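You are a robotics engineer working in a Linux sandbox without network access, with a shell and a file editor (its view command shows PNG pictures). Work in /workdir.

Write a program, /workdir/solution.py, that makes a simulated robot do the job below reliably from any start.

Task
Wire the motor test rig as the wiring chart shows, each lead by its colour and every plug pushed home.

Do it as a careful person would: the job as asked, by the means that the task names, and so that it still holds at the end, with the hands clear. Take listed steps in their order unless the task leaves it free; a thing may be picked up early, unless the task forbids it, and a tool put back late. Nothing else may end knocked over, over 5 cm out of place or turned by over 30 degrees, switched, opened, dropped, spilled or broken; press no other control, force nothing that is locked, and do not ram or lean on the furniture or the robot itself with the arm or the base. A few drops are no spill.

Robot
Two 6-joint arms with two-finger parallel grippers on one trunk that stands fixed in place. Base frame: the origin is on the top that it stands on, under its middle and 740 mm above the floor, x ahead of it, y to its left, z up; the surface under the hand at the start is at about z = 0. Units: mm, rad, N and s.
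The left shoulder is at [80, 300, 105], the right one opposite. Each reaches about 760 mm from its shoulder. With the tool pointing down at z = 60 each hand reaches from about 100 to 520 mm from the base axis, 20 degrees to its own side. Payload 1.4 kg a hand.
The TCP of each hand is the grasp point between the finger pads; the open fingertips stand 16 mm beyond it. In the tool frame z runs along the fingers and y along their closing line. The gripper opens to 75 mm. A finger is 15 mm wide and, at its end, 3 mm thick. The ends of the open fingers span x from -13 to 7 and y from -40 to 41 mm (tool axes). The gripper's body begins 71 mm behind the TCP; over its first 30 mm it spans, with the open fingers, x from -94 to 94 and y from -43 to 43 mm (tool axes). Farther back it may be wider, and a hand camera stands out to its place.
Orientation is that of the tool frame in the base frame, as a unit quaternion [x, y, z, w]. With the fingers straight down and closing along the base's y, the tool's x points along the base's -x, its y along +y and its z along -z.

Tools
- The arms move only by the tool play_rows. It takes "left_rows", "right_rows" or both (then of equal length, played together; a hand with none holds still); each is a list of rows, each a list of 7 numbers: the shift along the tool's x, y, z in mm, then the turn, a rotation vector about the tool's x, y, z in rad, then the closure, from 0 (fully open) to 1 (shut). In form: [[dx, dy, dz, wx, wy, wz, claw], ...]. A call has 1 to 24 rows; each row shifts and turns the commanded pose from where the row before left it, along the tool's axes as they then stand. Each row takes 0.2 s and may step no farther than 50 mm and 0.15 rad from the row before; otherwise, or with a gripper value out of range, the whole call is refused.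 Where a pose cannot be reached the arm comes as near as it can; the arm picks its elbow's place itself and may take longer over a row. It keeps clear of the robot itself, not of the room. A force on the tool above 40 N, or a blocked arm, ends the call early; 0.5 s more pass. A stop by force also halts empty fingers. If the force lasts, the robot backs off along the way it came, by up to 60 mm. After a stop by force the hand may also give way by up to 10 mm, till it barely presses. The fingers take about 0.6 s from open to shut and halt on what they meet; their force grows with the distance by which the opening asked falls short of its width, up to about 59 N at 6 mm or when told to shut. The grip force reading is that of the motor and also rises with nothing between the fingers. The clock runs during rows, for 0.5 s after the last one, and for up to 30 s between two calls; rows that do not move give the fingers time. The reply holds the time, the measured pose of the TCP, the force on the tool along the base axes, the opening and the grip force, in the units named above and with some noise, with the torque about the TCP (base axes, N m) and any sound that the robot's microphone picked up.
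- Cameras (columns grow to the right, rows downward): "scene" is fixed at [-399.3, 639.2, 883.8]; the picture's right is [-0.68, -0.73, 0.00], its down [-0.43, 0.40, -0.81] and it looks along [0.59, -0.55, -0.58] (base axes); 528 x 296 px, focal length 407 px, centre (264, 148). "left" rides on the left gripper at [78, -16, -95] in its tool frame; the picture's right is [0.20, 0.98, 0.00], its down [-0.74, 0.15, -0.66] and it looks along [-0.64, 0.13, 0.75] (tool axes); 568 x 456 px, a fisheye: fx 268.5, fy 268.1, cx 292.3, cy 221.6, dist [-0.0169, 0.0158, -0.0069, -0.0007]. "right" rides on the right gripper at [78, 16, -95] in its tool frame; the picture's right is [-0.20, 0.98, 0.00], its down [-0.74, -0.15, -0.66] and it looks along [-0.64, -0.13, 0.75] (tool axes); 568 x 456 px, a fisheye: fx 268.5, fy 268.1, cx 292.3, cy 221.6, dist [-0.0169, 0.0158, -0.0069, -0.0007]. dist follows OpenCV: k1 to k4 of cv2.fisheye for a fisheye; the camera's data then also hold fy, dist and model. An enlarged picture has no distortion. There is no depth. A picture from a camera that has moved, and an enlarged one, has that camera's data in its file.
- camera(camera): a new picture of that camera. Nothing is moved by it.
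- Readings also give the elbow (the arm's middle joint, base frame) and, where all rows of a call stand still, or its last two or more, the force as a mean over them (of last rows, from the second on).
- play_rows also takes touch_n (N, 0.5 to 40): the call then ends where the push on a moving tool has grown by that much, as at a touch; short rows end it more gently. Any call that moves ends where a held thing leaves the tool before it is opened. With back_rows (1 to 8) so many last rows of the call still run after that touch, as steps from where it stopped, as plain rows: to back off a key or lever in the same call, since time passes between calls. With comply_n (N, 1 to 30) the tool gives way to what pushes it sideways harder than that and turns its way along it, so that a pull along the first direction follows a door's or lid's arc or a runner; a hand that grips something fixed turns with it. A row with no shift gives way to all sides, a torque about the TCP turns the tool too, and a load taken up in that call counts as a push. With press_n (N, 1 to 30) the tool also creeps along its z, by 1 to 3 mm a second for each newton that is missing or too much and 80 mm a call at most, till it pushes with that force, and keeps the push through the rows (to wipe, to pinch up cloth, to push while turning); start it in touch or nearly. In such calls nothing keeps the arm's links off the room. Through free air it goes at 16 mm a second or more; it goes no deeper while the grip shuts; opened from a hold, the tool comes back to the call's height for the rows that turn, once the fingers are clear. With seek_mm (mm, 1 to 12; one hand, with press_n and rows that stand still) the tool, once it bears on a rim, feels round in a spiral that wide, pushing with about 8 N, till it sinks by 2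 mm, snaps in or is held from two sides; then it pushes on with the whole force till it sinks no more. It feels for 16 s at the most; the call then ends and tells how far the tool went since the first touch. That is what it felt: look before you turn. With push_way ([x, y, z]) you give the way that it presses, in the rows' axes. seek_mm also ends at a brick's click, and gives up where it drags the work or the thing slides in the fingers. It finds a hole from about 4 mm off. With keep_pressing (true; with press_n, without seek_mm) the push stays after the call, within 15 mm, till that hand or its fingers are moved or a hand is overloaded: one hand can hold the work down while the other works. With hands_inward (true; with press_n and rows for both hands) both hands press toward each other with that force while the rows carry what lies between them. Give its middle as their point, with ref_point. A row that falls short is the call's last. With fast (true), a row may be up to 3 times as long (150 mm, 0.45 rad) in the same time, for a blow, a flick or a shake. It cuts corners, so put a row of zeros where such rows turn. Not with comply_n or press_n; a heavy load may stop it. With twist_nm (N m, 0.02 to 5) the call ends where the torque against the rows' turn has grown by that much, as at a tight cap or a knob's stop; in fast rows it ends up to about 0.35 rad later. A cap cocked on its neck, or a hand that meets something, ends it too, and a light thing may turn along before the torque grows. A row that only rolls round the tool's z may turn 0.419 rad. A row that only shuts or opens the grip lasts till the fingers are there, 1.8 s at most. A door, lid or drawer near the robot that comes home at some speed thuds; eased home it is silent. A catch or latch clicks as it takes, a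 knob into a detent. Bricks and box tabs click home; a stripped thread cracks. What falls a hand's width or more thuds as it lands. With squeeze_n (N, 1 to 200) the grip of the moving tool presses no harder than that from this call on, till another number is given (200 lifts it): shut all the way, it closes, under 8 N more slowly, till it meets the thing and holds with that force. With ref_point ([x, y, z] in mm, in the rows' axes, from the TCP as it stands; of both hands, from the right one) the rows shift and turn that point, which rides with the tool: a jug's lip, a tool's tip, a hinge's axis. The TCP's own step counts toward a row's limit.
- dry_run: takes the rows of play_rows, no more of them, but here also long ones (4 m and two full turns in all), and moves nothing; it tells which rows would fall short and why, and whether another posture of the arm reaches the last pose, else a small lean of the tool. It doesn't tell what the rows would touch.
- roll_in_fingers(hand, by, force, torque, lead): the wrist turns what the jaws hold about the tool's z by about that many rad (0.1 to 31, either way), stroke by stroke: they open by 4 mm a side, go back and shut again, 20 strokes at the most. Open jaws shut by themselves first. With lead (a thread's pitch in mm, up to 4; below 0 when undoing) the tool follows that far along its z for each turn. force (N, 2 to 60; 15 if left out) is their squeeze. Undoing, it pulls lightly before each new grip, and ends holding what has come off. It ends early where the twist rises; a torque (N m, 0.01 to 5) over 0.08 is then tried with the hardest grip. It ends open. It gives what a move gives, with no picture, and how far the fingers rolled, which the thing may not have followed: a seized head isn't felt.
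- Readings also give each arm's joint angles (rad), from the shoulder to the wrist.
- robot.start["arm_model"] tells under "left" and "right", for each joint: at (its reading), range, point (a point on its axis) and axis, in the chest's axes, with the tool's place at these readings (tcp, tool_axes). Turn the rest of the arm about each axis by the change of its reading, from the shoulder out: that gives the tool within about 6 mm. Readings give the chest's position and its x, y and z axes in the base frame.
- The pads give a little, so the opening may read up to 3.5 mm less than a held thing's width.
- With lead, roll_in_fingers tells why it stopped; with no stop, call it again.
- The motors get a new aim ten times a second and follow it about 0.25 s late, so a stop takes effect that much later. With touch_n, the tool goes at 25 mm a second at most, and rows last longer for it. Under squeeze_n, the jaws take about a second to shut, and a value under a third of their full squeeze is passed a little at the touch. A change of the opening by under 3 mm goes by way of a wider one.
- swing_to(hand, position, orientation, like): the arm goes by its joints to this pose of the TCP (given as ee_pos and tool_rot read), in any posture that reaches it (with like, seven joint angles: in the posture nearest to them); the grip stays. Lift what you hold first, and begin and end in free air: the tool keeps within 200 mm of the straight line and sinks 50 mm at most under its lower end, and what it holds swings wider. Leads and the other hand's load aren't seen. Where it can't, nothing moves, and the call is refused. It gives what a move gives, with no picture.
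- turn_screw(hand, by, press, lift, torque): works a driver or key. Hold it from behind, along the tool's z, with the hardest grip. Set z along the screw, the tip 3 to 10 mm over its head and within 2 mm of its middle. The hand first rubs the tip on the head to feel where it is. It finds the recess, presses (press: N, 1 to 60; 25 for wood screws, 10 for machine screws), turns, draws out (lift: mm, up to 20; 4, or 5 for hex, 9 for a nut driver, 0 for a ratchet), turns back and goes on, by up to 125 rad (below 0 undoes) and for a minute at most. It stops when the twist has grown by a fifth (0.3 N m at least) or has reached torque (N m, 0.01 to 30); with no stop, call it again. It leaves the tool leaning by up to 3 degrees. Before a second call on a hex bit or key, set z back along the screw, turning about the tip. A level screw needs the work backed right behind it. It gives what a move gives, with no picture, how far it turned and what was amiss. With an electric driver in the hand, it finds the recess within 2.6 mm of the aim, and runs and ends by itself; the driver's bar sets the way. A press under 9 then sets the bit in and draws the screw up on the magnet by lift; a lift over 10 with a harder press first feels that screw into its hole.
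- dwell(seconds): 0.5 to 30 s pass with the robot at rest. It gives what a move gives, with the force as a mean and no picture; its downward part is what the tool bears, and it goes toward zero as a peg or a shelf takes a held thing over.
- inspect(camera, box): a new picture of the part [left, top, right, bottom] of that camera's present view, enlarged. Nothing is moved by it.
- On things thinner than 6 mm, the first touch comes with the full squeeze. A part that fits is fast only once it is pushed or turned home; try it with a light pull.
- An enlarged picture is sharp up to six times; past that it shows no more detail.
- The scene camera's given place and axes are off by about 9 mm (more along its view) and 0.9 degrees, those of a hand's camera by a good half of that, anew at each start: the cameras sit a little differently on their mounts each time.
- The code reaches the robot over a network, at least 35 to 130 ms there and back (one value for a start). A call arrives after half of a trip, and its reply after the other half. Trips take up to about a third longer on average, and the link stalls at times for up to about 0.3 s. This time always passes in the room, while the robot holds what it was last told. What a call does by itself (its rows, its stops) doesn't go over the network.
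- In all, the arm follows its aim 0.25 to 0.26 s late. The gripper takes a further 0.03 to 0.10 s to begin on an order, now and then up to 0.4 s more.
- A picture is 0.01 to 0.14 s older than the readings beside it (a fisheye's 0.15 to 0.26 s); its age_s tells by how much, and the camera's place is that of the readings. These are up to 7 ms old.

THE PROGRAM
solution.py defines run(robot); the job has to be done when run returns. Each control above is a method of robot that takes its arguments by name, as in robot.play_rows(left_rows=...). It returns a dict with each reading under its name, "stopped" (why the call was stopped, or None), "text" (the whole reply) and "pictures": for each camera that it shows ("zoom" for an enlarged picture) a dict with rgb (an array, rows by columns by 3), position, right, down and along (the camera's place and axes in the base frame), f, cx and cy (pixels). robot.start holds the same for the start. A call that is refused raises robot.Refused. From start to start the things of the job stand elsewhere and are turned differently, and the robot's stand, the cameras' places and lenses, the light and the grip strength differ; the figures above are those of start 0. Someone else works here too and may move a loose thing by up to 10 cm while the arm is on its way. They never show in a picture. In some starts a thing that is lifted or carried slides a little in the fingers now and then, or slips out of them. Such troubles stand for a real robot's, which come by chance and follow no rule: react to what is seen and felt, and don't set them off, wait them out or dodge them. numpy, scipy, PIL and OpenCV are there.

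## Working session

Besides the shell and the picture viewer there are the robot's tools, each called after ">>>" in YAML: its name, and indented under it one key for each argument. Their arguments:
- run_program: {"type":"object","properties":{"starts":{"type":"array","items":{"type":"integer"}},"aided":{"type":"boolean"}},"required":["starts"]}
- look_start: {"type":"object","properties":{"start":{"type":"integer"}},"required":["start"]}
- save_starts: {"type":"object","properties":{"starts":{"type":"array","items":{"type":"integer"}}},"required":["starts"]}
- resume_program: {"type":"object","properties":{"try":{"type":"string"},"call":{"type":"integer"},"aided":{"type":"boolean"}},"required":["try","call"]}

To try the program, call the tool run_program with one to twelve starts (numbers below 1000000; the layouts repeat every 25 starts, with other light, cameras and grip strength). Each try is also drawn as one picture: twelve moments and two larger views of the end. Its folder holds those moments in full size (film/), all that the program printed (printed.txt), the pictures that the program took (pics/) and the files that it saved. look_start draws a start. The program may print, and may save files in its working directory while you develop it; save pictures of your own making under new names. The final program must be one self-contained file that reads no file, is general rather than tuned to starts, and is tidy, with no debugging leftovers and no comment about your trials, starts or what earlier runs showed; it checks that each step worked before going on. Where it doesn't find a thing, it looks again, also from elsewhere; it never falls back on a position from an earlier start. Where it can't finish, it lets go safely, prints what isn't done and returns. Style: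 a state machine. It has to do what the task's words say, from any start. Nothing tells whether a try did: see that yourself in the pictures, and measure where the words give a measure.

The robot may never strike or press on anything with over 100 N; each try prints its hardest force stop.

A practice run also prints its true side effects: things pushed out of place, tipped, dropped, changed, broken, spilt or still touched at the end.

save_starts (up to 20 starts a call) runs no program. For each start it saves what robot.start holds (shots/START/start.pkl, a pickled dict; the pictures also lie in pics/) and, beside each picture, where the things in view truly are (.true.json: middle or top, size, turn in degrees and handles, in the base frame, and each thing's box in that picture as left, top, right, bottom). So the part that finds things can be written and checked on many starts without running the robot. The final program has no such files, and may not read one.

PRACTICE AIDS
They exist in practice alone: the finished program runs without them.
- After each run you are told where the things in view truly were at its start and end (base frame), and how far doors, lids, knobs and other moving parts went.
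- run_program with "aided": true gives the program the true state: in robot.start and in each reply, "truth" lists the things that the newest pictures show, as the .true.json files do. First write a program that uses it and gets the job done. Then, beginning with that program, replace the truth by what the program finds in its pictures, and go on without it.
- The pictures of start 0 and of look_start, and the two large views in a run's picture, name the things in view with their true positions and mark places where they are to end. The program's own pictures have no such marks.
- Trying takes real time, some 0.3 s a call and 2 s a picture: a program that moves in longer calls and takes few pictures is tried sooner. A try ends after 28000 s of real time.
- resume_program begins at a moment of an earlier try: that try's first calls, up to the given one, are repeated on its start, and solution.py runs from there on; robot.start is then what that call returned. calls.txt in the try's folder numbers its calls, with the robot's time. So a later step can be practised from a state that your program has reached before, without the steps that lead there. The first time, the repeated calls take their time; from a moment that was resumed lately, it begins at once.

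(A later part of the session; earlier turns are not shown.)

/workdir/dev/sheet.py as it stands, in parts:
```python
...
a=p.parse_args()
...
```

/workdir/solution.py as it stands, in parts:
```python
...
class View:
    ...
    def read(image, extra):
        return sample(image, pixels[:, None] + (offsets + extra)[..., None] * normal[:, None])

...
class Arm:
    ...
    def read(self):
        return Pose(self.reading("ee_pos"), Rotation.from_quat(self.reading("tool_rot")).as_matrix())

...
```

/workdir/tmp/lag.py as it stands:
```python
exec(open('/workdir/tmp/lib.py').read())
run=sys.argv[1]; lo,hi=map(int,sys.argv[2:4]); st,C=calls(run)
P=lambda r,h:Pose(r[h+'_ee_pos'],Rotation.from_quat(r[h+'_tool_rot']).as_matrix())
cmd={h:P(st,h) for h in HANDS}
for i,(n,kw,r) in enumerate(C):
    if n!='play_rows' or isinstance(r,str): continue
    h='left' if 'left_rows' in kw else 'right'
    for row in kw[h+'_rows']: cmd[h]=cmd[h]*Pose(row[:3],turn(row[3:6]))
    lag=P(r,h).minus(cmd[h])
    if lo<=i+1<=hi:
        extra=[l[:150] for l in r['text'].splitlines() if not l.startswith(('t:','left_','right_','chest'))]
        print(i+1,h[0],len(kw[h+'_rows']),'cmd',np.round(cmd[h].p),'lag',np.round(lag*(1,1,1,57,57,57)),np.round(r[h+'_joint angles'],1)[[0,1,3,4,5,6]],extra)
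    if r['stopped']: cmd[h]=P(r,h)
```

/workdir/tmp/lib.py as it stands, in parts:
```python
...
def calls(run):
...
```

```bash
cd /workdir && sed -i "s/    if r\['stopped'\]: cmd\[h\]=P(r,h)/    if r['stopped'] or 'out of reach' in r['text']: cmd[h]=P(r,h)/; s/not l.startswith(('t:','left_','right_','chest'))/not l.startswith(('t:','left_','right_','chest','left joints','right joints','stops so'))/" tmp/lag.py && python3 tmp/lag.py 015_start1 325 378 | cut -c1-300; sed -n '/^325 /,/^377 /p' runs/015_start1/notes.txt | cut -c1-200
```

```text
325 l 8 cmd [321. 219. 139.] lag [-2. -1.  0.  0.  0. -0.] [ 0.3 -0.2  2.   1.   1.6  0. ] []
326 l 7 cmd [343.  17.  96.] lag [-2. -0. -0. -0. -0. -0.] [ 0.8  0.4  1.4  1.1  1.5 -0.2] []
328 l 5 cmd [343.  19.  93.] lag [-2. -1.  0.  1. -0.  0.] [ 0.8  0.1  2.   0.4  1.4 -0.2] []
331 l 8 cmd [343.  22.  42.] lag [-2. -0. -0.  0.  0. -0.] [ 0.7  0.2  2.1  0.3  1.3 -0.4] []
332 l 3 cmd [343.  23.  42.] lag [-2. -0. -1. -0.  0. -0.] [ 0.7  0.2  2.1  0.3  1.3 -0.4] []
333 l 4 cmd [343.  23.  31.] lag [-1. -1.  1. -0.  0. -0.] [ 0.7  0.2  2.1  0.2  1.3 -0.4] []
336 l 2 cmd [342.  20.  28.] lag [-2.  0.  2.  0.  0.  0.] [ 0.7  0.2  2.1  0.2  1.3 -0.4] []
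337 l 3 cmd [342.  20.  28.] lag [-4. -0.  1. -0.  1. -0.] [ 0.7  0.2  2.1  0.2  1.3 -0.4] []
338 l 8 cmd [339.  21.  94.] lag [-1. -1. -1. -0.  0.  0.] [ 0.7  0.1  1.9  0.5  1.3 -0.4] []
339 l 17 cmd [ 304. -140.   92.] lag [-2.  1. -1.  0.  0. -0.] [1.1 0.9 0.6 1.4 1.8 1.1] []
342 l 10 cmd [ 391. -140.   68.] lag [-2. -0.  0.  0.  0. -0.] [1.  0.9 0.9 1.  2.1 1. ] []
345 l 2 cmd [ 398. -138.   68.] lag [-3.  0. -1.  0.  0. -0.] [1.  0.9 0.9 1.  2.1 0.9] []
346 l 2 cmd [ 399. -139.   69.] lag [-3. -0.  1. -0.  0. -0.] [1.  0.9 0.9 1.  2.1 0.9] []
347 l 2 cmd [ 398. -138.   68.] lag [-3. -0.  0. -0. -0. -0.] [1.  0.9 0.9 1.  2.1 0.9] []
348 l 3 cmd [ 406. -138.   68.] lag [-2. -1.  0. -0.  0. -0.] [1.  0.9 0.8 1.  2.1 0.9] []
349 l 4 cmd [ 416. -138.   72.] lag [-9.  0. -3.  1.  2. -1.] [1.  0.9 0.8 1.  2.1 0.9] []
350 l 4 cmd [ 427. -139.   75.] lag [-15.   1.  -6.   1.   3.  -2.] [1.  0.9 0.8 1.  2.1 0.9] []
351 l 6 cmd [ 443. -139.   81.] lag [-27.   3. -13.   2.   6.  -3.] [1.  0.9 0.7 1.  2.1 0.9] []
352 l 5 cmd [ 453. -139.   88.] lag [-33.   3. -19.   3.   8.  -4.] [1.  0.9 0.7 1.  2.1 0.9] ['heard: snap']
353 l 5 cmd [ 464. -139.   94.] lag [-41.   4. -25.   4.  10.  -5.] [1.  0.9 0.7 1.  2.1 0.9] []
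354 l 14 cmd [ 421. -138.   70.] lag [-4. -1. -2.  0.  1. -0.] [1.  1.  0.7 1.  2.1 0.9] []
355 l 3 cmd [ 421. -138.   70.] lag [-2. -1. -0.  0.  0. -0.] [1.  0.9 0.7 1.  2.1 0.9] []
356 l 3 cmd [ 404. -139.   94.] lag [-2. -1. -1.  0.  0. -0.] [1.  0.9 0.7 1.1 2.1 1. ] []
357 l 5 cmd [ 403. -123.  130.] lag [ -0. -16. -27.  -1. -24.   2.] [1.  1.1 0.3 1.3 2.  0.9] ["left hand out of reach, approached as far as the arm can: row 1 (row 1: the arm can't take that pose from this posture; short by 4.0 mm and 0.052 rad)"]
358 l 5 cmd [ 400. -123.  130.] lag [  2. -14. -31.  -0. -23.   3.] [1.  1.1 0.3 1.3 2.  0.9] ["left hand out of reach, approached as far as the arm can: row 1 (row 1: the arm can't take that pose from this posture; short by 7.0 mm and 0.105 rad)"]
361 l 3 cmd [ 393. -112.  142.] lag [-2.  4. -5.  1.  1. -0.] [1.  0.8 0.8 1.1 2.1 0.9] []
364 l 5 cmd [ 384. -147.  136.] lag [  8.  27.   9.  -1. -24.   2.] [1.  1.  0.4 1.4 2.  0.9] ["left hand out of reach, approached as far as the arm can: row 2 (row 2: the arm can't take that pose from this posture; short by 9.0 mm and 0.122 rad)"]
365 l 5 cmd [ 384. -147.  136.] lag [  9.  24.   6.  -2. -24.   2.] [1.  1.  0.4 1.4 2.  0.9] ["left hand out of reach, approached as far as the arm can: row 1 (row 1: the arm can't take that pose from this posture; short by 7.0 mm and 0.105 rad)"]
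368 l 5 cmd [336. -34. 144.] lag [-3.  6.  1.  1.  1.  1.] [0.9 0.6 1.  1.4 1.7 0.9] []
370 l 6 cmd [212.  58. 153.] lag [-6.  4.  7.  1.  2. -0.] [ 1.  -0.   1.7  1.3  1.8  1. ] []
372 l 7 cmd [ 207. -135.  156.] lag [-5.  5.  2.  1.  1.  0.] [1.3 0.7 0.8 1.5 2.  1.3] []
374 l 4 cmd [ 305. -126.  168.] lag [-5.  5. -0.  2.  1.  0.] [1.2 0.7 0.7 1.4 2.1 1.1] []
375 l 17 cmd [230. 410. 190.] lag [-5.  4. 16.  1.  1.  0.] [-0.6 -0.3  1.7  1.4  1.6 -0.1] []
376 l 2 cmd [230. 410. 190.] lag [-5.  4. 16.  1.  1.  0.] [-0.6 -0.3  1.7  1.4  1.6 -0.1] []
377 l 2 cmd [230. 410. 190.] lag [-5.  4. 16.  1.  1.  0.] [-0.6 -0.3  1.7  1.4  1.6 -0.1] []
378 l 12 cmd [337.  50. 143.] lag [-6.  6.  4.  1.  1.  0.] [0.7 0.3 1.4 1.3 1.7 0.7] []
325 465s l STATE approach red controller + 
330 469s l hover [ -91.41 -131.4     5.6 ] -70 -1 0.85 0.91 54 91 [1.29 0.02 0.05] 
330 469s l way 0.4 True True [-19.73  -0.    -4.7 ] 
330 469s l STATE grasp red controller + 
330 469s l past [6.56 2.43 0.  ] out 0 
335 475s l low [ 2.21 -0.67  0.29] 0.92 35 36 err [-0.6  -2.47 -3.49] 
337 478s l shut err [ 2.7  -0.66 -0.45] 10.4 
337 478s l STATE lift red controller + 
338 480s l STATE carry red controller + 
339 484s l STATE check_grip red controller + 
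341 484s l in hand [0.  0.  0.5 0.  0.  0. ] 0.67 10.4 
341 484s l STATE line_up red controller + 
344 488s l miss [ 5.9   1.75 -0.29] [-0.28  0.24  0.22] 
345 489s l miss [ 0.87 -0.51  0.95] [-0.   -0.06  0.16] 
346 490s l miss [-0.07  0.93 -1.15] [0.23 0.06 0.22] 
347 492s l miss [-0.16  0.12  0.07] [ 0.18  0.07 -0.03] 
347 492s l STATE push red controller + 
348 493s l push 2 short 10.6 [10.55  0.23 -0.17 -0.17 -0.11 -0.38] [-3.0, 5.8, -1.6] False 
349 494s l push 4 short 6.8 [ 6.82 -0.21  0.37 -0.44  0.22 -0.21] [-4.9, 6.2, -2.6] False 
350 496s l push 7 short 1.6 [ 1.6  -0.32 -0.33 -0.33  0.71 -0.52] [2.1, -10.3, 3.7] False 
351 498s l push 10 short 0 [-1.59 -1.31 -0.29 -0.64  0.43 -0.62] [-7.5, -2.2, 0.8] False 
352 499s l push 13 short 0 [-6.29 -1.47 -0.32 -0.68  1.25 -0.84] [-11.9, 5.7, -4.2] True 
353 501s l pushed [-8.29 -2.59 -0.91 -0.78  1.75 -0.85] [-7.4, -8.8, 1.4] True 
354 504s l STATE release red controller + 
360 509s l seated controller + [-0.55  1.  ] 0.2 9 
363 510s l seated controller + [-0.4  0.5] 0.03 4 
367 513s l seated controller + [-1.15 -0.5 ] 0.2 10 
367 513s l STATE look_again red controller + 
367 513s l STATE overview red controller + 
373 520s l over -162.0910856599215 [5, 146, 205] 
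373 520s l seen red [(0.58, array([ -45., -240.,   73.]), -8, -8), (0.33, array([-26.,  32.,  14.]), -153, 11)] 
373 520s l seen black [(0.58, array([-92., -42.,   5.]), -4, 0), (0.5, array([-81.,  40.,   6.]), 0, 0)] 
373 520s l seen orange [(0.57, array([ -41., -207.,   67.]), -4, 4), (0.41, array([ -49., -206.,   70.]), -5, -3)] 
373 520s l seen blue [(0.37, array([-159., -340.,   57.]), -4, -21)] 
373 520s l seen green [(0.46, array([-116., -403.,   24.]), 73, 17), (0.39, array([ -98., -426.,    5.]), 1, 0), (0.3, array([ -98., -444.,    6.]), -37, 0)] 
373 520s l STATE choose red controller + 
373 520s l options [('tUT', 'ora', array([ -41., -207.]), 1.9), ('c +', 'red', array([ -45., -240.]), 2.7), ('m 2', 'gre', array([ -53., -428.]), 4.3), ('m 3', 'blu', array([ -73., -413.]), 6.4), ('c 
373 520s l   way orange tester OUT left 12.8 False False 13.7 
373 520s l   way orange tester OUT right 12.8 False False 14.1 
373 520s l   way red controller + right 3.8 True True 7.5 
373 520s l   way red controller + left 3.8 True True 8.9 
373 520s l   way green motor 2 right 22.1 True False 17.7 
373 520s l   way blue motor 3 right 47.4 False False 24.9 
377 533s l EXC Traceback (most recent call last):
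```

```bash
cd /workdir && cat tmp/lib.py; head -12 runs/015_start7/calls.txt | cut -c1-200; ls -la --time-style=full-iso runs/015_start7 runs/015_start0 | cut -c20-; ls -la --time-style=full-iso runs/015_start7/pics | sed -n '4,12p;$p' | cut -c20-; ls runs/015_start7/pics | wc -l
```

```text
import pickle,time,sys,os,json
from PIL import Image
src=''.join(open(f'/workdir/src/{n}.py').read() for n in ('a_geom','b_rig','c_plug','d_model') if os.path.exists(f'/workdir/src/{n}.py')); exec(src)
np.set_printoptions(suppress=True,linewidth=200,precision=2)
def survey(run):
    log=[l for l in pickle.load(open(f'runs/{run}/log.pkl','rb')) if l[0]=='rig']
    st=pickle.load(open(f"shots/{run.split('start')[1]}/start.pkl",'rb')); M={}; out=[]
    for h in HANDS:
        read=Pose(st[h+'_ee_pos'],Rotation.from_quat(st[h+'_tool_rot']).as_matrix())
        m=M[h]=HandModel(Chain(st['arm_model'][h],st['chest position']),read.inv()*View(st['pictures'][h]).as_read); m.ok=False
        L=[(log[i],log[i+1]) for i in range(0,len(log),2) if log[i][2]==h][::-1]; L[0],L[1]=L[1],L[0]
        for rep in range(2):
          for (t,k,_,r,l),z in L:
            v=View(r['pictures'][h]); q=np.array(l[h+'_joint angles'])[m.chain.joints]; read=v.as_read*m.nominal_seat.inv()
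            n=m.follow(v,q,afresh=not m.ok); m.ok=True
            v.tool=m.tool(read,q); v.camera=v.tool*m.seat(); v.n=n; v.hand=h; v.rgb=r['pictures'][h]['rgb']; v.read=read; v.q=q
            v.zoom=View(z[3]['pictures']['zoom']); v.zoom.camera=v.camera; v.zoom.tool=v.tool; v.zoom.rgb=z[3]['pictures']['zoom']['rgb']
            if rep: out.append(v)
    return M,out
def ray(v,u):
    m=(np.asarray(u,float)-v.centre)/v.focal
    if v.dist is None: return unit(np.r_[m,1])
    d=np.linalg.norm(m); th=d
    for _ in range(6): th=d/np.polyval([*v.dist[::-1],1],th**2)
    return np.r_[m*np.sin(th)/d,np.cos(th)]
def draw_plug(im,v,cam,plug,colour,col=(255,0,255),S=1):
    sh=shape_of(colour); ic=cam.inv()*plug; pts=outline(sh,ic.inv().p)[0]
    for u in v.pixel(ic(np.r_[pts,[[sh.pin,0,0]]])): cv2.circle(im,tuple(int(round(x)) for x in (u+.5)*S-.5),1,col,-1)
def calls(run):
    f=open(f'/workdir/runs/{run}/calls.pkl','rb'); start=pickle.load(f); out=[]
    pics=sorted(p for p in os.listdir(f'/workdir/runs/{run}/pics') if p.endswith('.png') and not p.startswith('000'))
    pics.sort(key=lambda p:int(p.split('_')[0]))
    while True:
        try: c=pickle.load(f)
        except EOFError: break
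        if not isinstance(c[2],str):
            for k,p in c[2]['pictures'].items(): p['file']=f'/workdir/runs/{run}/pics/'+pics.pop(0)
        out.append(c)
    return start,out
def pic(p): return dict(p,rgb=np.array(Image.open(p['file']).convert('RGB')))
def load_views(f='tmp/Vall.pkl'):
    Vs=[]
    for d in pickle.load(open(f,'rb')):
        v=View.__new__(View); v.__dict__=d; z=View.__new__(View); z.__dict__=d['zoom']; v.zoom=z; Vs.append(v)
    return Vs
def looks(run):
    """[(call, View)] with camera poses as the program had them"""
    st,C=calls(run); f=open(f'/workdir/runs/{run}/looks.pkl','rb'); out=[]
    while True:
        try: n,hand,p,R,tp,tR,wood,fit,width,state=pickle.load(f)
        except EOFError: break
        out.append(dict(n=n,hand=hand,camera=Pose(p,R),tool=Pose(tp,tR),wood=wood,fit=fit,width=width,state=state,pic=list(C[n-1][2]['pictures'].values())[0],wide=list(C[n-1-(C[n-1][0]=='inspect')][2]['pictures'].values())[0]))
    return out
def view_of(l,key='pic'):
    p=pic(l[key]); v=View(p); v.rgb=p['rgb']; v.camera=l['camera']; v.tool=l['tool']; v.wood=l['wood']
    seat=(l['tool'].inv()*l['camera']).inv()
    v=v.without([seat(x) for x in hand_parts(l['width'])],2.0 if v.dist is not None else .5); w=l['wood']; find_colours(v,w if w is not None else table_tint(v)); return v
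exec(open('/workdir/src/e_arm.py').read())
def mosaic(vs,x0=0,x1=-380,y0=130,y1=-760,res=1.0,z=3):
    xs,ys=np.arange(x0,x1,-res),np.arange(y0,y1,-res); T=np.stack(np.broadcast_arrays(xs[:,None],ys[None],z),-1)
    best=np.zeros(T.shape[:2]); out=np.zeros(T.shape,np.uint8)
    for v in vs:
        u=v.pixel(v.camera.inv()(T)); w=sample(v.clear,u)*unit(v.camera.p-T)[...,2]; m=w>best; best[m]=w[m]; out[m]=sample(v.rgb,u)[m]
    return out

RGB=dict(red=(255,0,0),orange=(255,140,0),yellow=(255,255,0),green=(0,200,0),blue=(60,100,255),black=(0,0,0))
def draw_scene(sc,y0,plugs=(),lines=(),W=640,S=1.0,photo=True):
    """top view: photo mosaic | cloud, brightness by height"""
    m=mosaic(sc.views,x0=0,x1=-350,y0=y0,y1=y0-W,res=1/S).copy(); im=np.full_like(m,150)
    P=lambda p:(int((y0-p[1])*S),int(-p[0]*S))
    pts=sorted(((p[2],c,p) for c,cl in sc.clouds.items() for p in cl),key=lambda t:t[0])
    for z,c,p in pts:
        k=min(1,max(0,(z-8)/70)); cv2.circle(im,P(p),max(1,int(S)),tuple(float(a*(1-k)+255*k) for a in RGB[c]),-1)
    for c,pl in plugs:
        for t in (m,im): cv2.line(t,P(pl(-26*X)),P(pl.p),(255,0,255),1); cv2.circle(t,P(pl.p),2,(255,255,255),-1)
    for ln in lines: cv2.polylines(im,[np.array([P(p) for p in ln],np.int32)],False,(255,255,255),1)
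    return m,im
1 2.0 s play_rows
2 2.1 s camera
3 4.4 s play_rows
4 4.6 s camera
5 6.1 s play_rows
6 6.2 s camera
7 8.0 s play_rows
8 8.2 s camera
9 9.3 s play_rows
10 9.5 s camera
11 10.7 s play_rows
12 12.4 s play_rows


 agent    4096 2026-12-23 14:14:09.212154983 +0000 .
 agent    4096 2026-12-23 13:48:07.076225137 +0000 ..
 agent 4061407 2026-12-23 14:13:34.808156528 +0000 calls.pkl
 agent   10045 1970-01-01 00:00:00.000000000 +0000 calls.txt
 agent    4096 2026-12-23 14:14:09.152154986 +0000 film
 agent 1462871 1970-01-01 00:00:00.000000000 +0000 film.png
 agent   95287 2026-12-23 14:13:14.392157445 +0000 looks.pkl
 agent   30996 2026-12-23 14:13:29.044156787 +0000 notes.txt
 agent   16384 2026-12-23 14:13:14.120221060 +0000 pics
 agent    1159 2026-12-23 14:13:34.812156528 +0000 printed.txt
 agent   90230 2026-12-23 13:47:32.453508964 +0000 solution.py



 agent    4096 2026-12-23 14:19:15.092141246 +0000 .
 agent    4096 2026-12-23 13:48:07.076225137 +0000 ..
 agent 4480613 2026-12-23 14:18:35.052547748 +0000 calls.pkl
 agent   11971 1970-01-01 00:00:00.000000000 +0000 calls.txt
 agent    4096 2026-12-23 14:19:14.276141283 +0000 film
 agent 1483900 1970-01-01 00:00:00.000000000 +0000 film.png
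 agent  106651 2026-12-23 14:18:19.456143745 +0000 looks.pkl
 agent   31253 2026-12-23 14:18:19.456143745 +0000 notes.txt
 agent   20480 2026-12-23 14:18:17.360387849 +0000 pics
 agent     802 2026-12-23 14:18:35.052547748 +0000 printed.txt
 agent   90230 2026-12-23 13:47:35.120626304 +0000 solution.py
agent    273 1970-01-01 00:00:00.000000000 +0000 000_left.json
agent 344063 1970-01-01 00:00:00.000000000 +0000 000_left.png
agent    274 1970-01-01 00:00:00.000000000 +0000 000_right.json
agent 366950 1970-01-01 00:00:00.000000000 +0000 000_right.png
agent    196 1970-01-01 00:00:00.000000000 +0000 000_scene.json
agent 231840 1970-01-01 00:00:00.000000000 +0000 000_scene.png
agent    272 1970-01-01 00:00:00.000000000 +0000 002_right.json
agent 375705 1970-01-01 00:00:00.000000000 +0000 002_right.png
agent    274 1970-01-01 00:00:00.000000000 +0000 004_right.json
agent 376305 1970-01-01 00:00:00.000000000 +0000 624_right.png
420
```

```bash
cd /workdir && for s in 0 1 2 3 4 5 6 7 8 9 10 11; do echo $s $(stat -c '%y' runs/015_start$s/solution.py | cut -c12-19) $(stat -c '%y' runs/015_start$s/calls.pkl | cut -c12-19) $(stat -c '%y' runs/015_start$s/film | cut -c12-19) $(wc -l < runs/015_start$s/calls.txt); done; python3 - <<'E'
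exec(open('/workdir/tmp/lib.py').read())
st,C=calls('015_start8'); t=0; tot={}
prev='-'
for n,kw,r in C:
    if isinstance(r,str): continue
    dt=r['t']-t; t=r['t']
    base=0
    if n=='play_rows': base=0.2*len(kw.get('left_rows') or kw.get('right_rows'))+0.5
    k=(prev,n); a=tot.setdefault(k,[0,0,0]); a[0]+=1; a[1]+=base; a[2]+=dt-base; prev=n
for k,v in tot.items(): print(k,np.round(v))
E
```

```text
0 13:47:32 14:13:34 14:14:09 487
1 13:47:31 14:26:41 14:27:40 732
2 13:46:58 14:31:24 14:32:09 811
3 13:47:02 14:31:20 14:32:03 742
4 13:47:02 14:24:56 14:25:35 723
5 13:48:00 14:29:49 14:30:37 836
6 13:47:34 14:33:07 14:33:54 825
7 13:47:35 14:18:35 14:19:14 578
8 13:47:02 14:30:05 14:31:01 811
9 13:48:07 14:32:37 14:33:24 848
10 13:48:06 14:23:36 14:24:14 722
11 13:48:02 14:29:29 14:30:11 800Traceback (most recent call last):
  File "<stdin>", line 6, in <module>
KeyError: 't'
```

```bash
cd /workdir && python3 - <<'E'
exec(open('/workdir/tmp/lib.py').read())
st,C=calls('015_start8'); t=0; tot={}
T=[float(l.split()[1]) for l in open('runs/015_start8/calls.txt')]
prev='-'
for (n,kw,r),tt in zip(C,T):
    dt=tt-t; t=tt
    base=0
    if n=='play_rows': base=0.2*len(kw.get('left_rows') or kw.get('right_rows'))+0.5
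    k=(prev,n); a=tot.setdefault(k,[0,0,0]); a[0]+=1; a[1]+=base; a[2]+=dt-base; prev=n
for k,v in tot.items(): print(k,np.round(v))
E
cat dev/sheet.py; cat tmp/h.py; cat tmp/p.py
```

```text
('-', 'play_rows') [1. 2. 0.]
('play_rows', 'camera') [189.   0.  17.]
('camera', 'play_rows') [ 95. 168.  91.]
('play_rows', 'play_rows') [338. 575.  26.]
('camera', 'inspect') [94.  0. 10.]
('inspect', 'play_rows') [ 94. 148.  42.]
# sheet.py run n1 n2 ... | a-b   [-c cols] [-w width] [-k zoom|wide]
import sys,glob,argparse,os
from PIL import Image, ImageDraw
p=argparse.ArgumentParser();p.add_argument('run');p.add_argument('n',nargs='+');p.add_argument('-c',type=int,default=4);p.add_argument('-w',type=int,default=380);p.add_argument('-k',default='');p.add_argument('-o',default='/workdir/tmp/a.png')
p.add_argument('-f',type=int,default=0);p.add_argument('-m',type=int,default=16);p.add_argument('-t',type=float,default=0)
a=p.parse_args()
files=sorted((f for f in glob.glob(f'/workdir/runs/{a.run}/pics/*.png') if not os.path.basename(f).startswith('000')),key=lambda f:int(os.path.basename(f).split('_')[0]))
nums=[int(l.split()[0]) for l in open(f'/workdir/runs/{a.run}/calls.txt') if l.split()[-1] in('camera','inspect')]
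fs=dict(zip(nums,files))
if a.n==['over']: a.n=[str(n) for n in sorted({int(l.split()[0]) for l in open(f'/workdir/runs/{a.run}/notes.txt') if ' over ' in l})][a.f:a.f+a.m]
if a.k: fs={n:f for n,f in fs.items() if ('zoom' in f)==(a.k=='zoom')}
sel=[]
for n in a.n:
    if '-' in n: lo,hi=map(int,n.split('-')); sel+=[k for k in sorted(fs) if lo<=k<=hi]
    else: sel.append(max(k for k in fs if k<=int(n)))
ims=[]
for k in sel:
    im=Image.open(fs[k]).convert('RGB'); im=im if 'scene' in fs[k] else im.rotate(180); im=im.crop((0,int(a.t*im.height),im.width,im.height)) if 'zoom' not in fs[k] else im; im=im.resize((a.w,int(im.height*a.w/im.width)),Image.LANCZOS)
    ImageDraw.Draw(im).text((3,3),f'{k} '+os.path.basename(fs[k]).split('_')[1][:-4],fill=(255,255,0)); ims.append(im)
h=max(i.height for i in ims); W=Image.new('RGB',(a.w*min(a.c,len(ims)),h*((len(ims)+a.c-1)//a.c)))
for k,i in enumerate(ims): W.paste(i,(k%a.c*a.w,k//a.c*h))
W.save(a.o)
exec(open('/workdir/tmp/lib.py').read())
ims=[]
for a in sys.argv[1:]:
    run,n=a.split(':'); L=looks('014_start'+run if '_' not in run else run); l=[l for l in L if l['n']<=int(n)][-1]; v=view_of(l)
    im=v.rgb.copy(); 
    for m,col in [(v.clear,(0,255,255))]+[(m,(255,0,255)) for m in v.masks.values()]:
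        cv2.drawContours(im,cv2.findContours((m>.5).astype(np.uint8),cv2.RETR_LIST,cv2.CHAIN_APPROX_NONE)[0],-1,col,1)
    im=cv2.resize(np.ascontiguousarray(im[::-1,::-1]),(400,400*im.shape[0]//im.shape[1]),interpolation=cv2.INTER_AREA); cv2.putText(im,a,(3,14),0,.5,(255,255,0)); ims.append(im)
h=max(i.shape[0] for i in ims); W=np.zeros((h*((len(ims)+3)//4),1600,3),np.uint8)
for k,i in enumerate(ims): W[k//4*h:k//4*h+i.shape[0],k%4*400:k%4*400+400]=i
Image.fromarray(W).save('tmp/a.png')
exec(open('/workdir/tmp/lib.py').read())
exec(open('/workdir/src/f_plan.py').read()); exec(open('/workdir/src/g_job.py').read())
import cProfile,pstats,resource,re
def note(job,*a): pass
class Rb: pass
run=sys.argv[1]; n=int(sys.argv[2])
st,C=calls(run); rb=Rb(); rb.start=st; J=Job(rb); L=looks(run)
for arm in J.arms: arm.model.state=[l for l in L if l['hand']==arm.hand and l['n']<n+40][-1]['state']; arm.steer=lambda *a,**k:True
N=[l.split() for l in open(f'runs/{run}/notes.txt')]
o=[w for w in N if w[3]=='over' and int(w[0])<=n][-1]; yc=float(o[4])
J.seated={' '.join(w[6:8]) for w in N if w[3:5]==['STATE','release'] and int(w[0])<n}
pr=cProfile.Profile(); J.arm=J.arms[0]
vs=[view_of(l) for l in [l for l in L if l['n']<=int(o[0])][-3:]]
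pr.enable()
sc=Scene(vs,(-345,yc-300,2),(3,yc+300,95)); J.scenes.append(sc); J.note_leads(sc)
print(resource.getrusage(0).ru_maxrss//1000,'MB')
print(J.choose().__name__,J.plug.colour,J.jack,J.plug.pose.p)
h=[w for w in N if w[3]=='hover' and int(w[0])>=n][0]; pr.disable()
v2=[view_of(l) for l in [l for l in L if l['n']<=int(h[0])][-2:]]
pr.enable()
plug=J.plug; pose,share=settle(vs+v2,plug.colour,plug.pose)
near = Scene(vs+v2, np.r_[plug.middle[:2] - 85, 2], np.r_[np.minimum(plug.middle[:2] + 85, (3, 200)), 95])
close=Plug(plug.colour,pose,near); way=way_to_grasp(J.arm,close,J.jack,J.seated,near); pr.disable()
print(way.cost,way_out(close,way.tool,surroundings(close,near,J.seated)))
for c,cl in near.clouds.items():
    q=pose.inv()(cl); m=(abs(q[:,1])<8)&(q[:,2]>6)&(q[:,0]>-20)&(q[:,0]<16); print(c,len(cl),m.sum(),q[m].round()[::max(1,m.sum()//6)].tolist())
pstats.Stats(pr).sort_stats('cumtime').print_stats(16)
print(resource.getrusage(0).ru_maxrss//1000,'MB')
```

View /workdir/runs/015_start9/film.png

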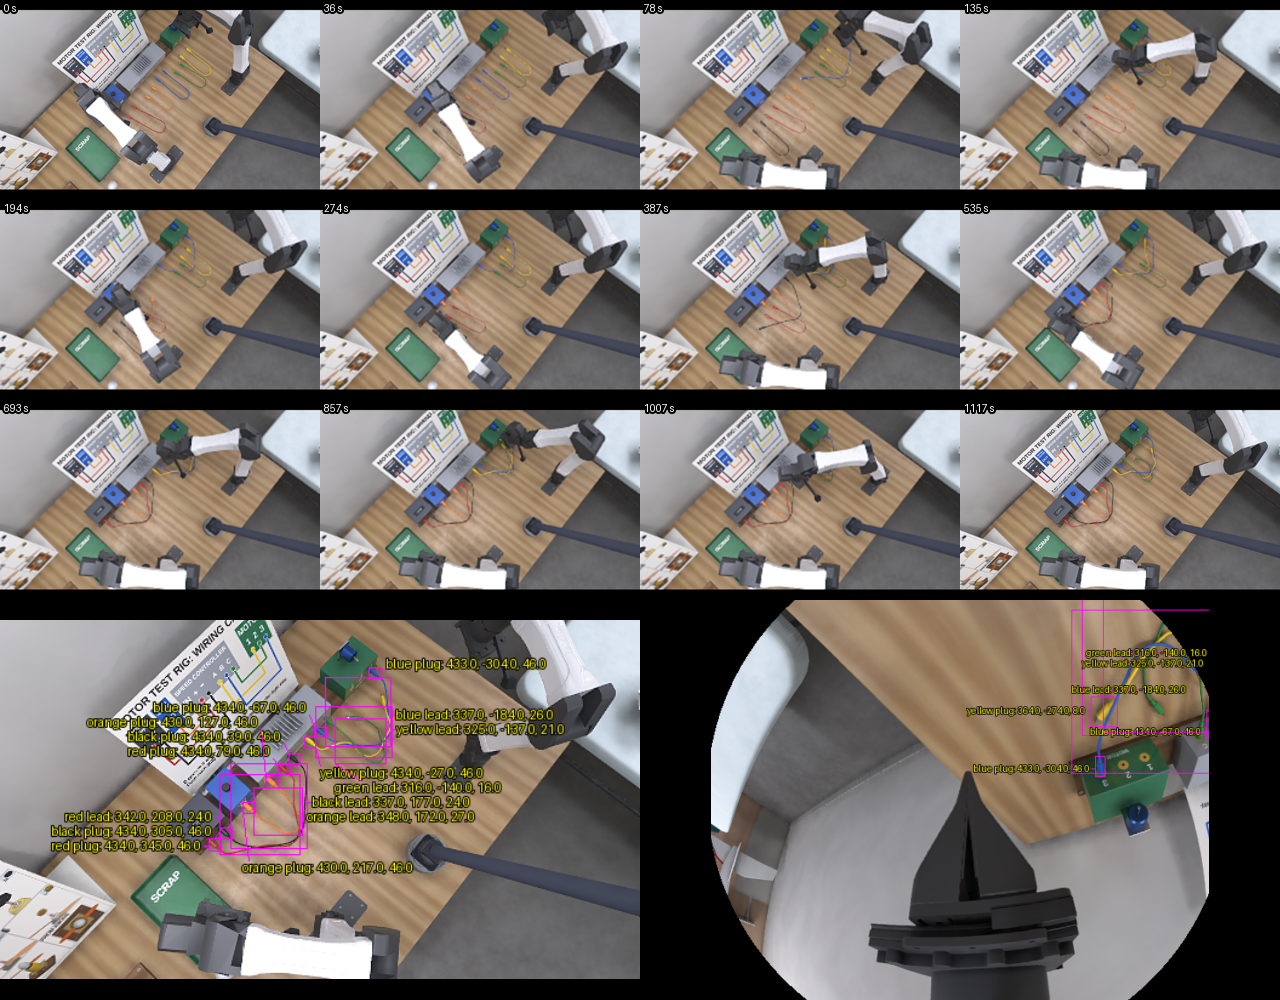

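```bash
cd /workdir && python3 dev/sheet.py 015_start9 251 317 447 453 471 509 549 555 560 599 687 692 -c 4 -w 400 -t 0.15; sed -n '/^450 /,/^474 /p;/^552 /,/^574 /p' runs/015_start9/notes.txt | cut -c1-200
```

```text
450 568s r over -542.0914446255575 [68, 73, 79] 
450 568s r seen red [(0.37, array([ -92., -304.,   85.]), 52, -39), (0.25, array([ -65., -264.,   49.]), -147, 18)] 
450 568s r seen yellow [(0.89, array([  -8., -647.,    6.]), -50, 0)] 
450 568s r seen green [(0.95, array([ -84., -511.,    6.]), 8, -1), (0.71, array([ -92., -452.,    6.]), 8, 0)] 
450 568s r STATE choose red supply + 
450 568s r options [('m 1', 'yel', array([  -8., -647.]), 0.3), ('c C', 'gre', array([ -92., -452.]), 4.5), ('m 2', 'gre', array([ -84., -511.]), 8.2)] 
450 568s r   way yellow motor 1 right 14.4 False False 11.2 
450 568s r   way green controller C right 8.5 True True 13.0 
450 568s r   way green controller C left 8.5 True True 16.3 
450 568s r   way yellow None right 9.4 False False 17.7 
450 568s r STATE approach yellow motor 1 
455 576s r hover [  -7.63 -646.87    5.55] -49 0 0.94 0.92 78 84 [0.25 0.31 0.03] 
455 576s r way 13.8 False False [-80.49  -2.02  -5.05] 
455 576s r STATE grasp yellow motor 1 
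455 576s r past [0. 0. 0.] out 61.253547984186866 
460 583s r low [-2.06  0.96 -0.03] 0.78 32 24 err [-1.04  0.71 -2.13] 
462 586s r shut err [-0.14  0.39  0.36] 1.1 
462 586s r STATE lift yellow motor 1 
463 589s r STATE set_down yellow motor 1 
463 589s r spot 1.9 [ -55.   -540.      6.71] 0 
466 594s r STATE let_go yellow motor 1 
467 596s r STATE look_again yellow motor 1 
467 596s r STATE overview yellow motor 1 
474 603s r over -497.22801176561984 [95, 76, 43] 
552 704s r over -596.9272547096026 [36, 12, 33] 
552 704s r seen red [(0.3, array([ -37., -318.,   73.]), -71, 24), (0.29, array([ -62., -310.,   65.]), -149, 1)] 
552 704s r seen yellow [(0.9, array([ -14., -596.,    9.]), 3, -7)] 
552 704s r STATE choose green controller C 
552 704s r options [('m 1', 'yel', array([ -14., -596.]), 2.0)] 
552 704s r   way yellow motor 1 right 24.3 False False 14.9 
552 704s r STATE approach yellow motor 1 
557 711s r hover [ -12.89 -595.42    7.3 ] 3 -9 0.91 0.95 28 53 [ 1.83  0.02 -1.68] 
557 711s r way 21.3 False False [-49.93   1.24  -3.65] 
557 711s r STATE grasp yellow motor 1 
557 711s r past [ 1.28 12.94  0.  ] out 69.35628717992418 
562 718s r low [-2.33 -4.39 -1.45] 0.78 31 14 err [-4.66 -0.37 -5.46] 
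566 722s r shut err [4.87 1.62 3.4 ] 0.0 
566 722s r STATE let_go yellow motor 1 
567 724s r STATE look_again yellow motor 1 
567 724s r STATE overview yellow motor 1 
574 731s r over -596.3812623644491 [37, 12, 33] 
```

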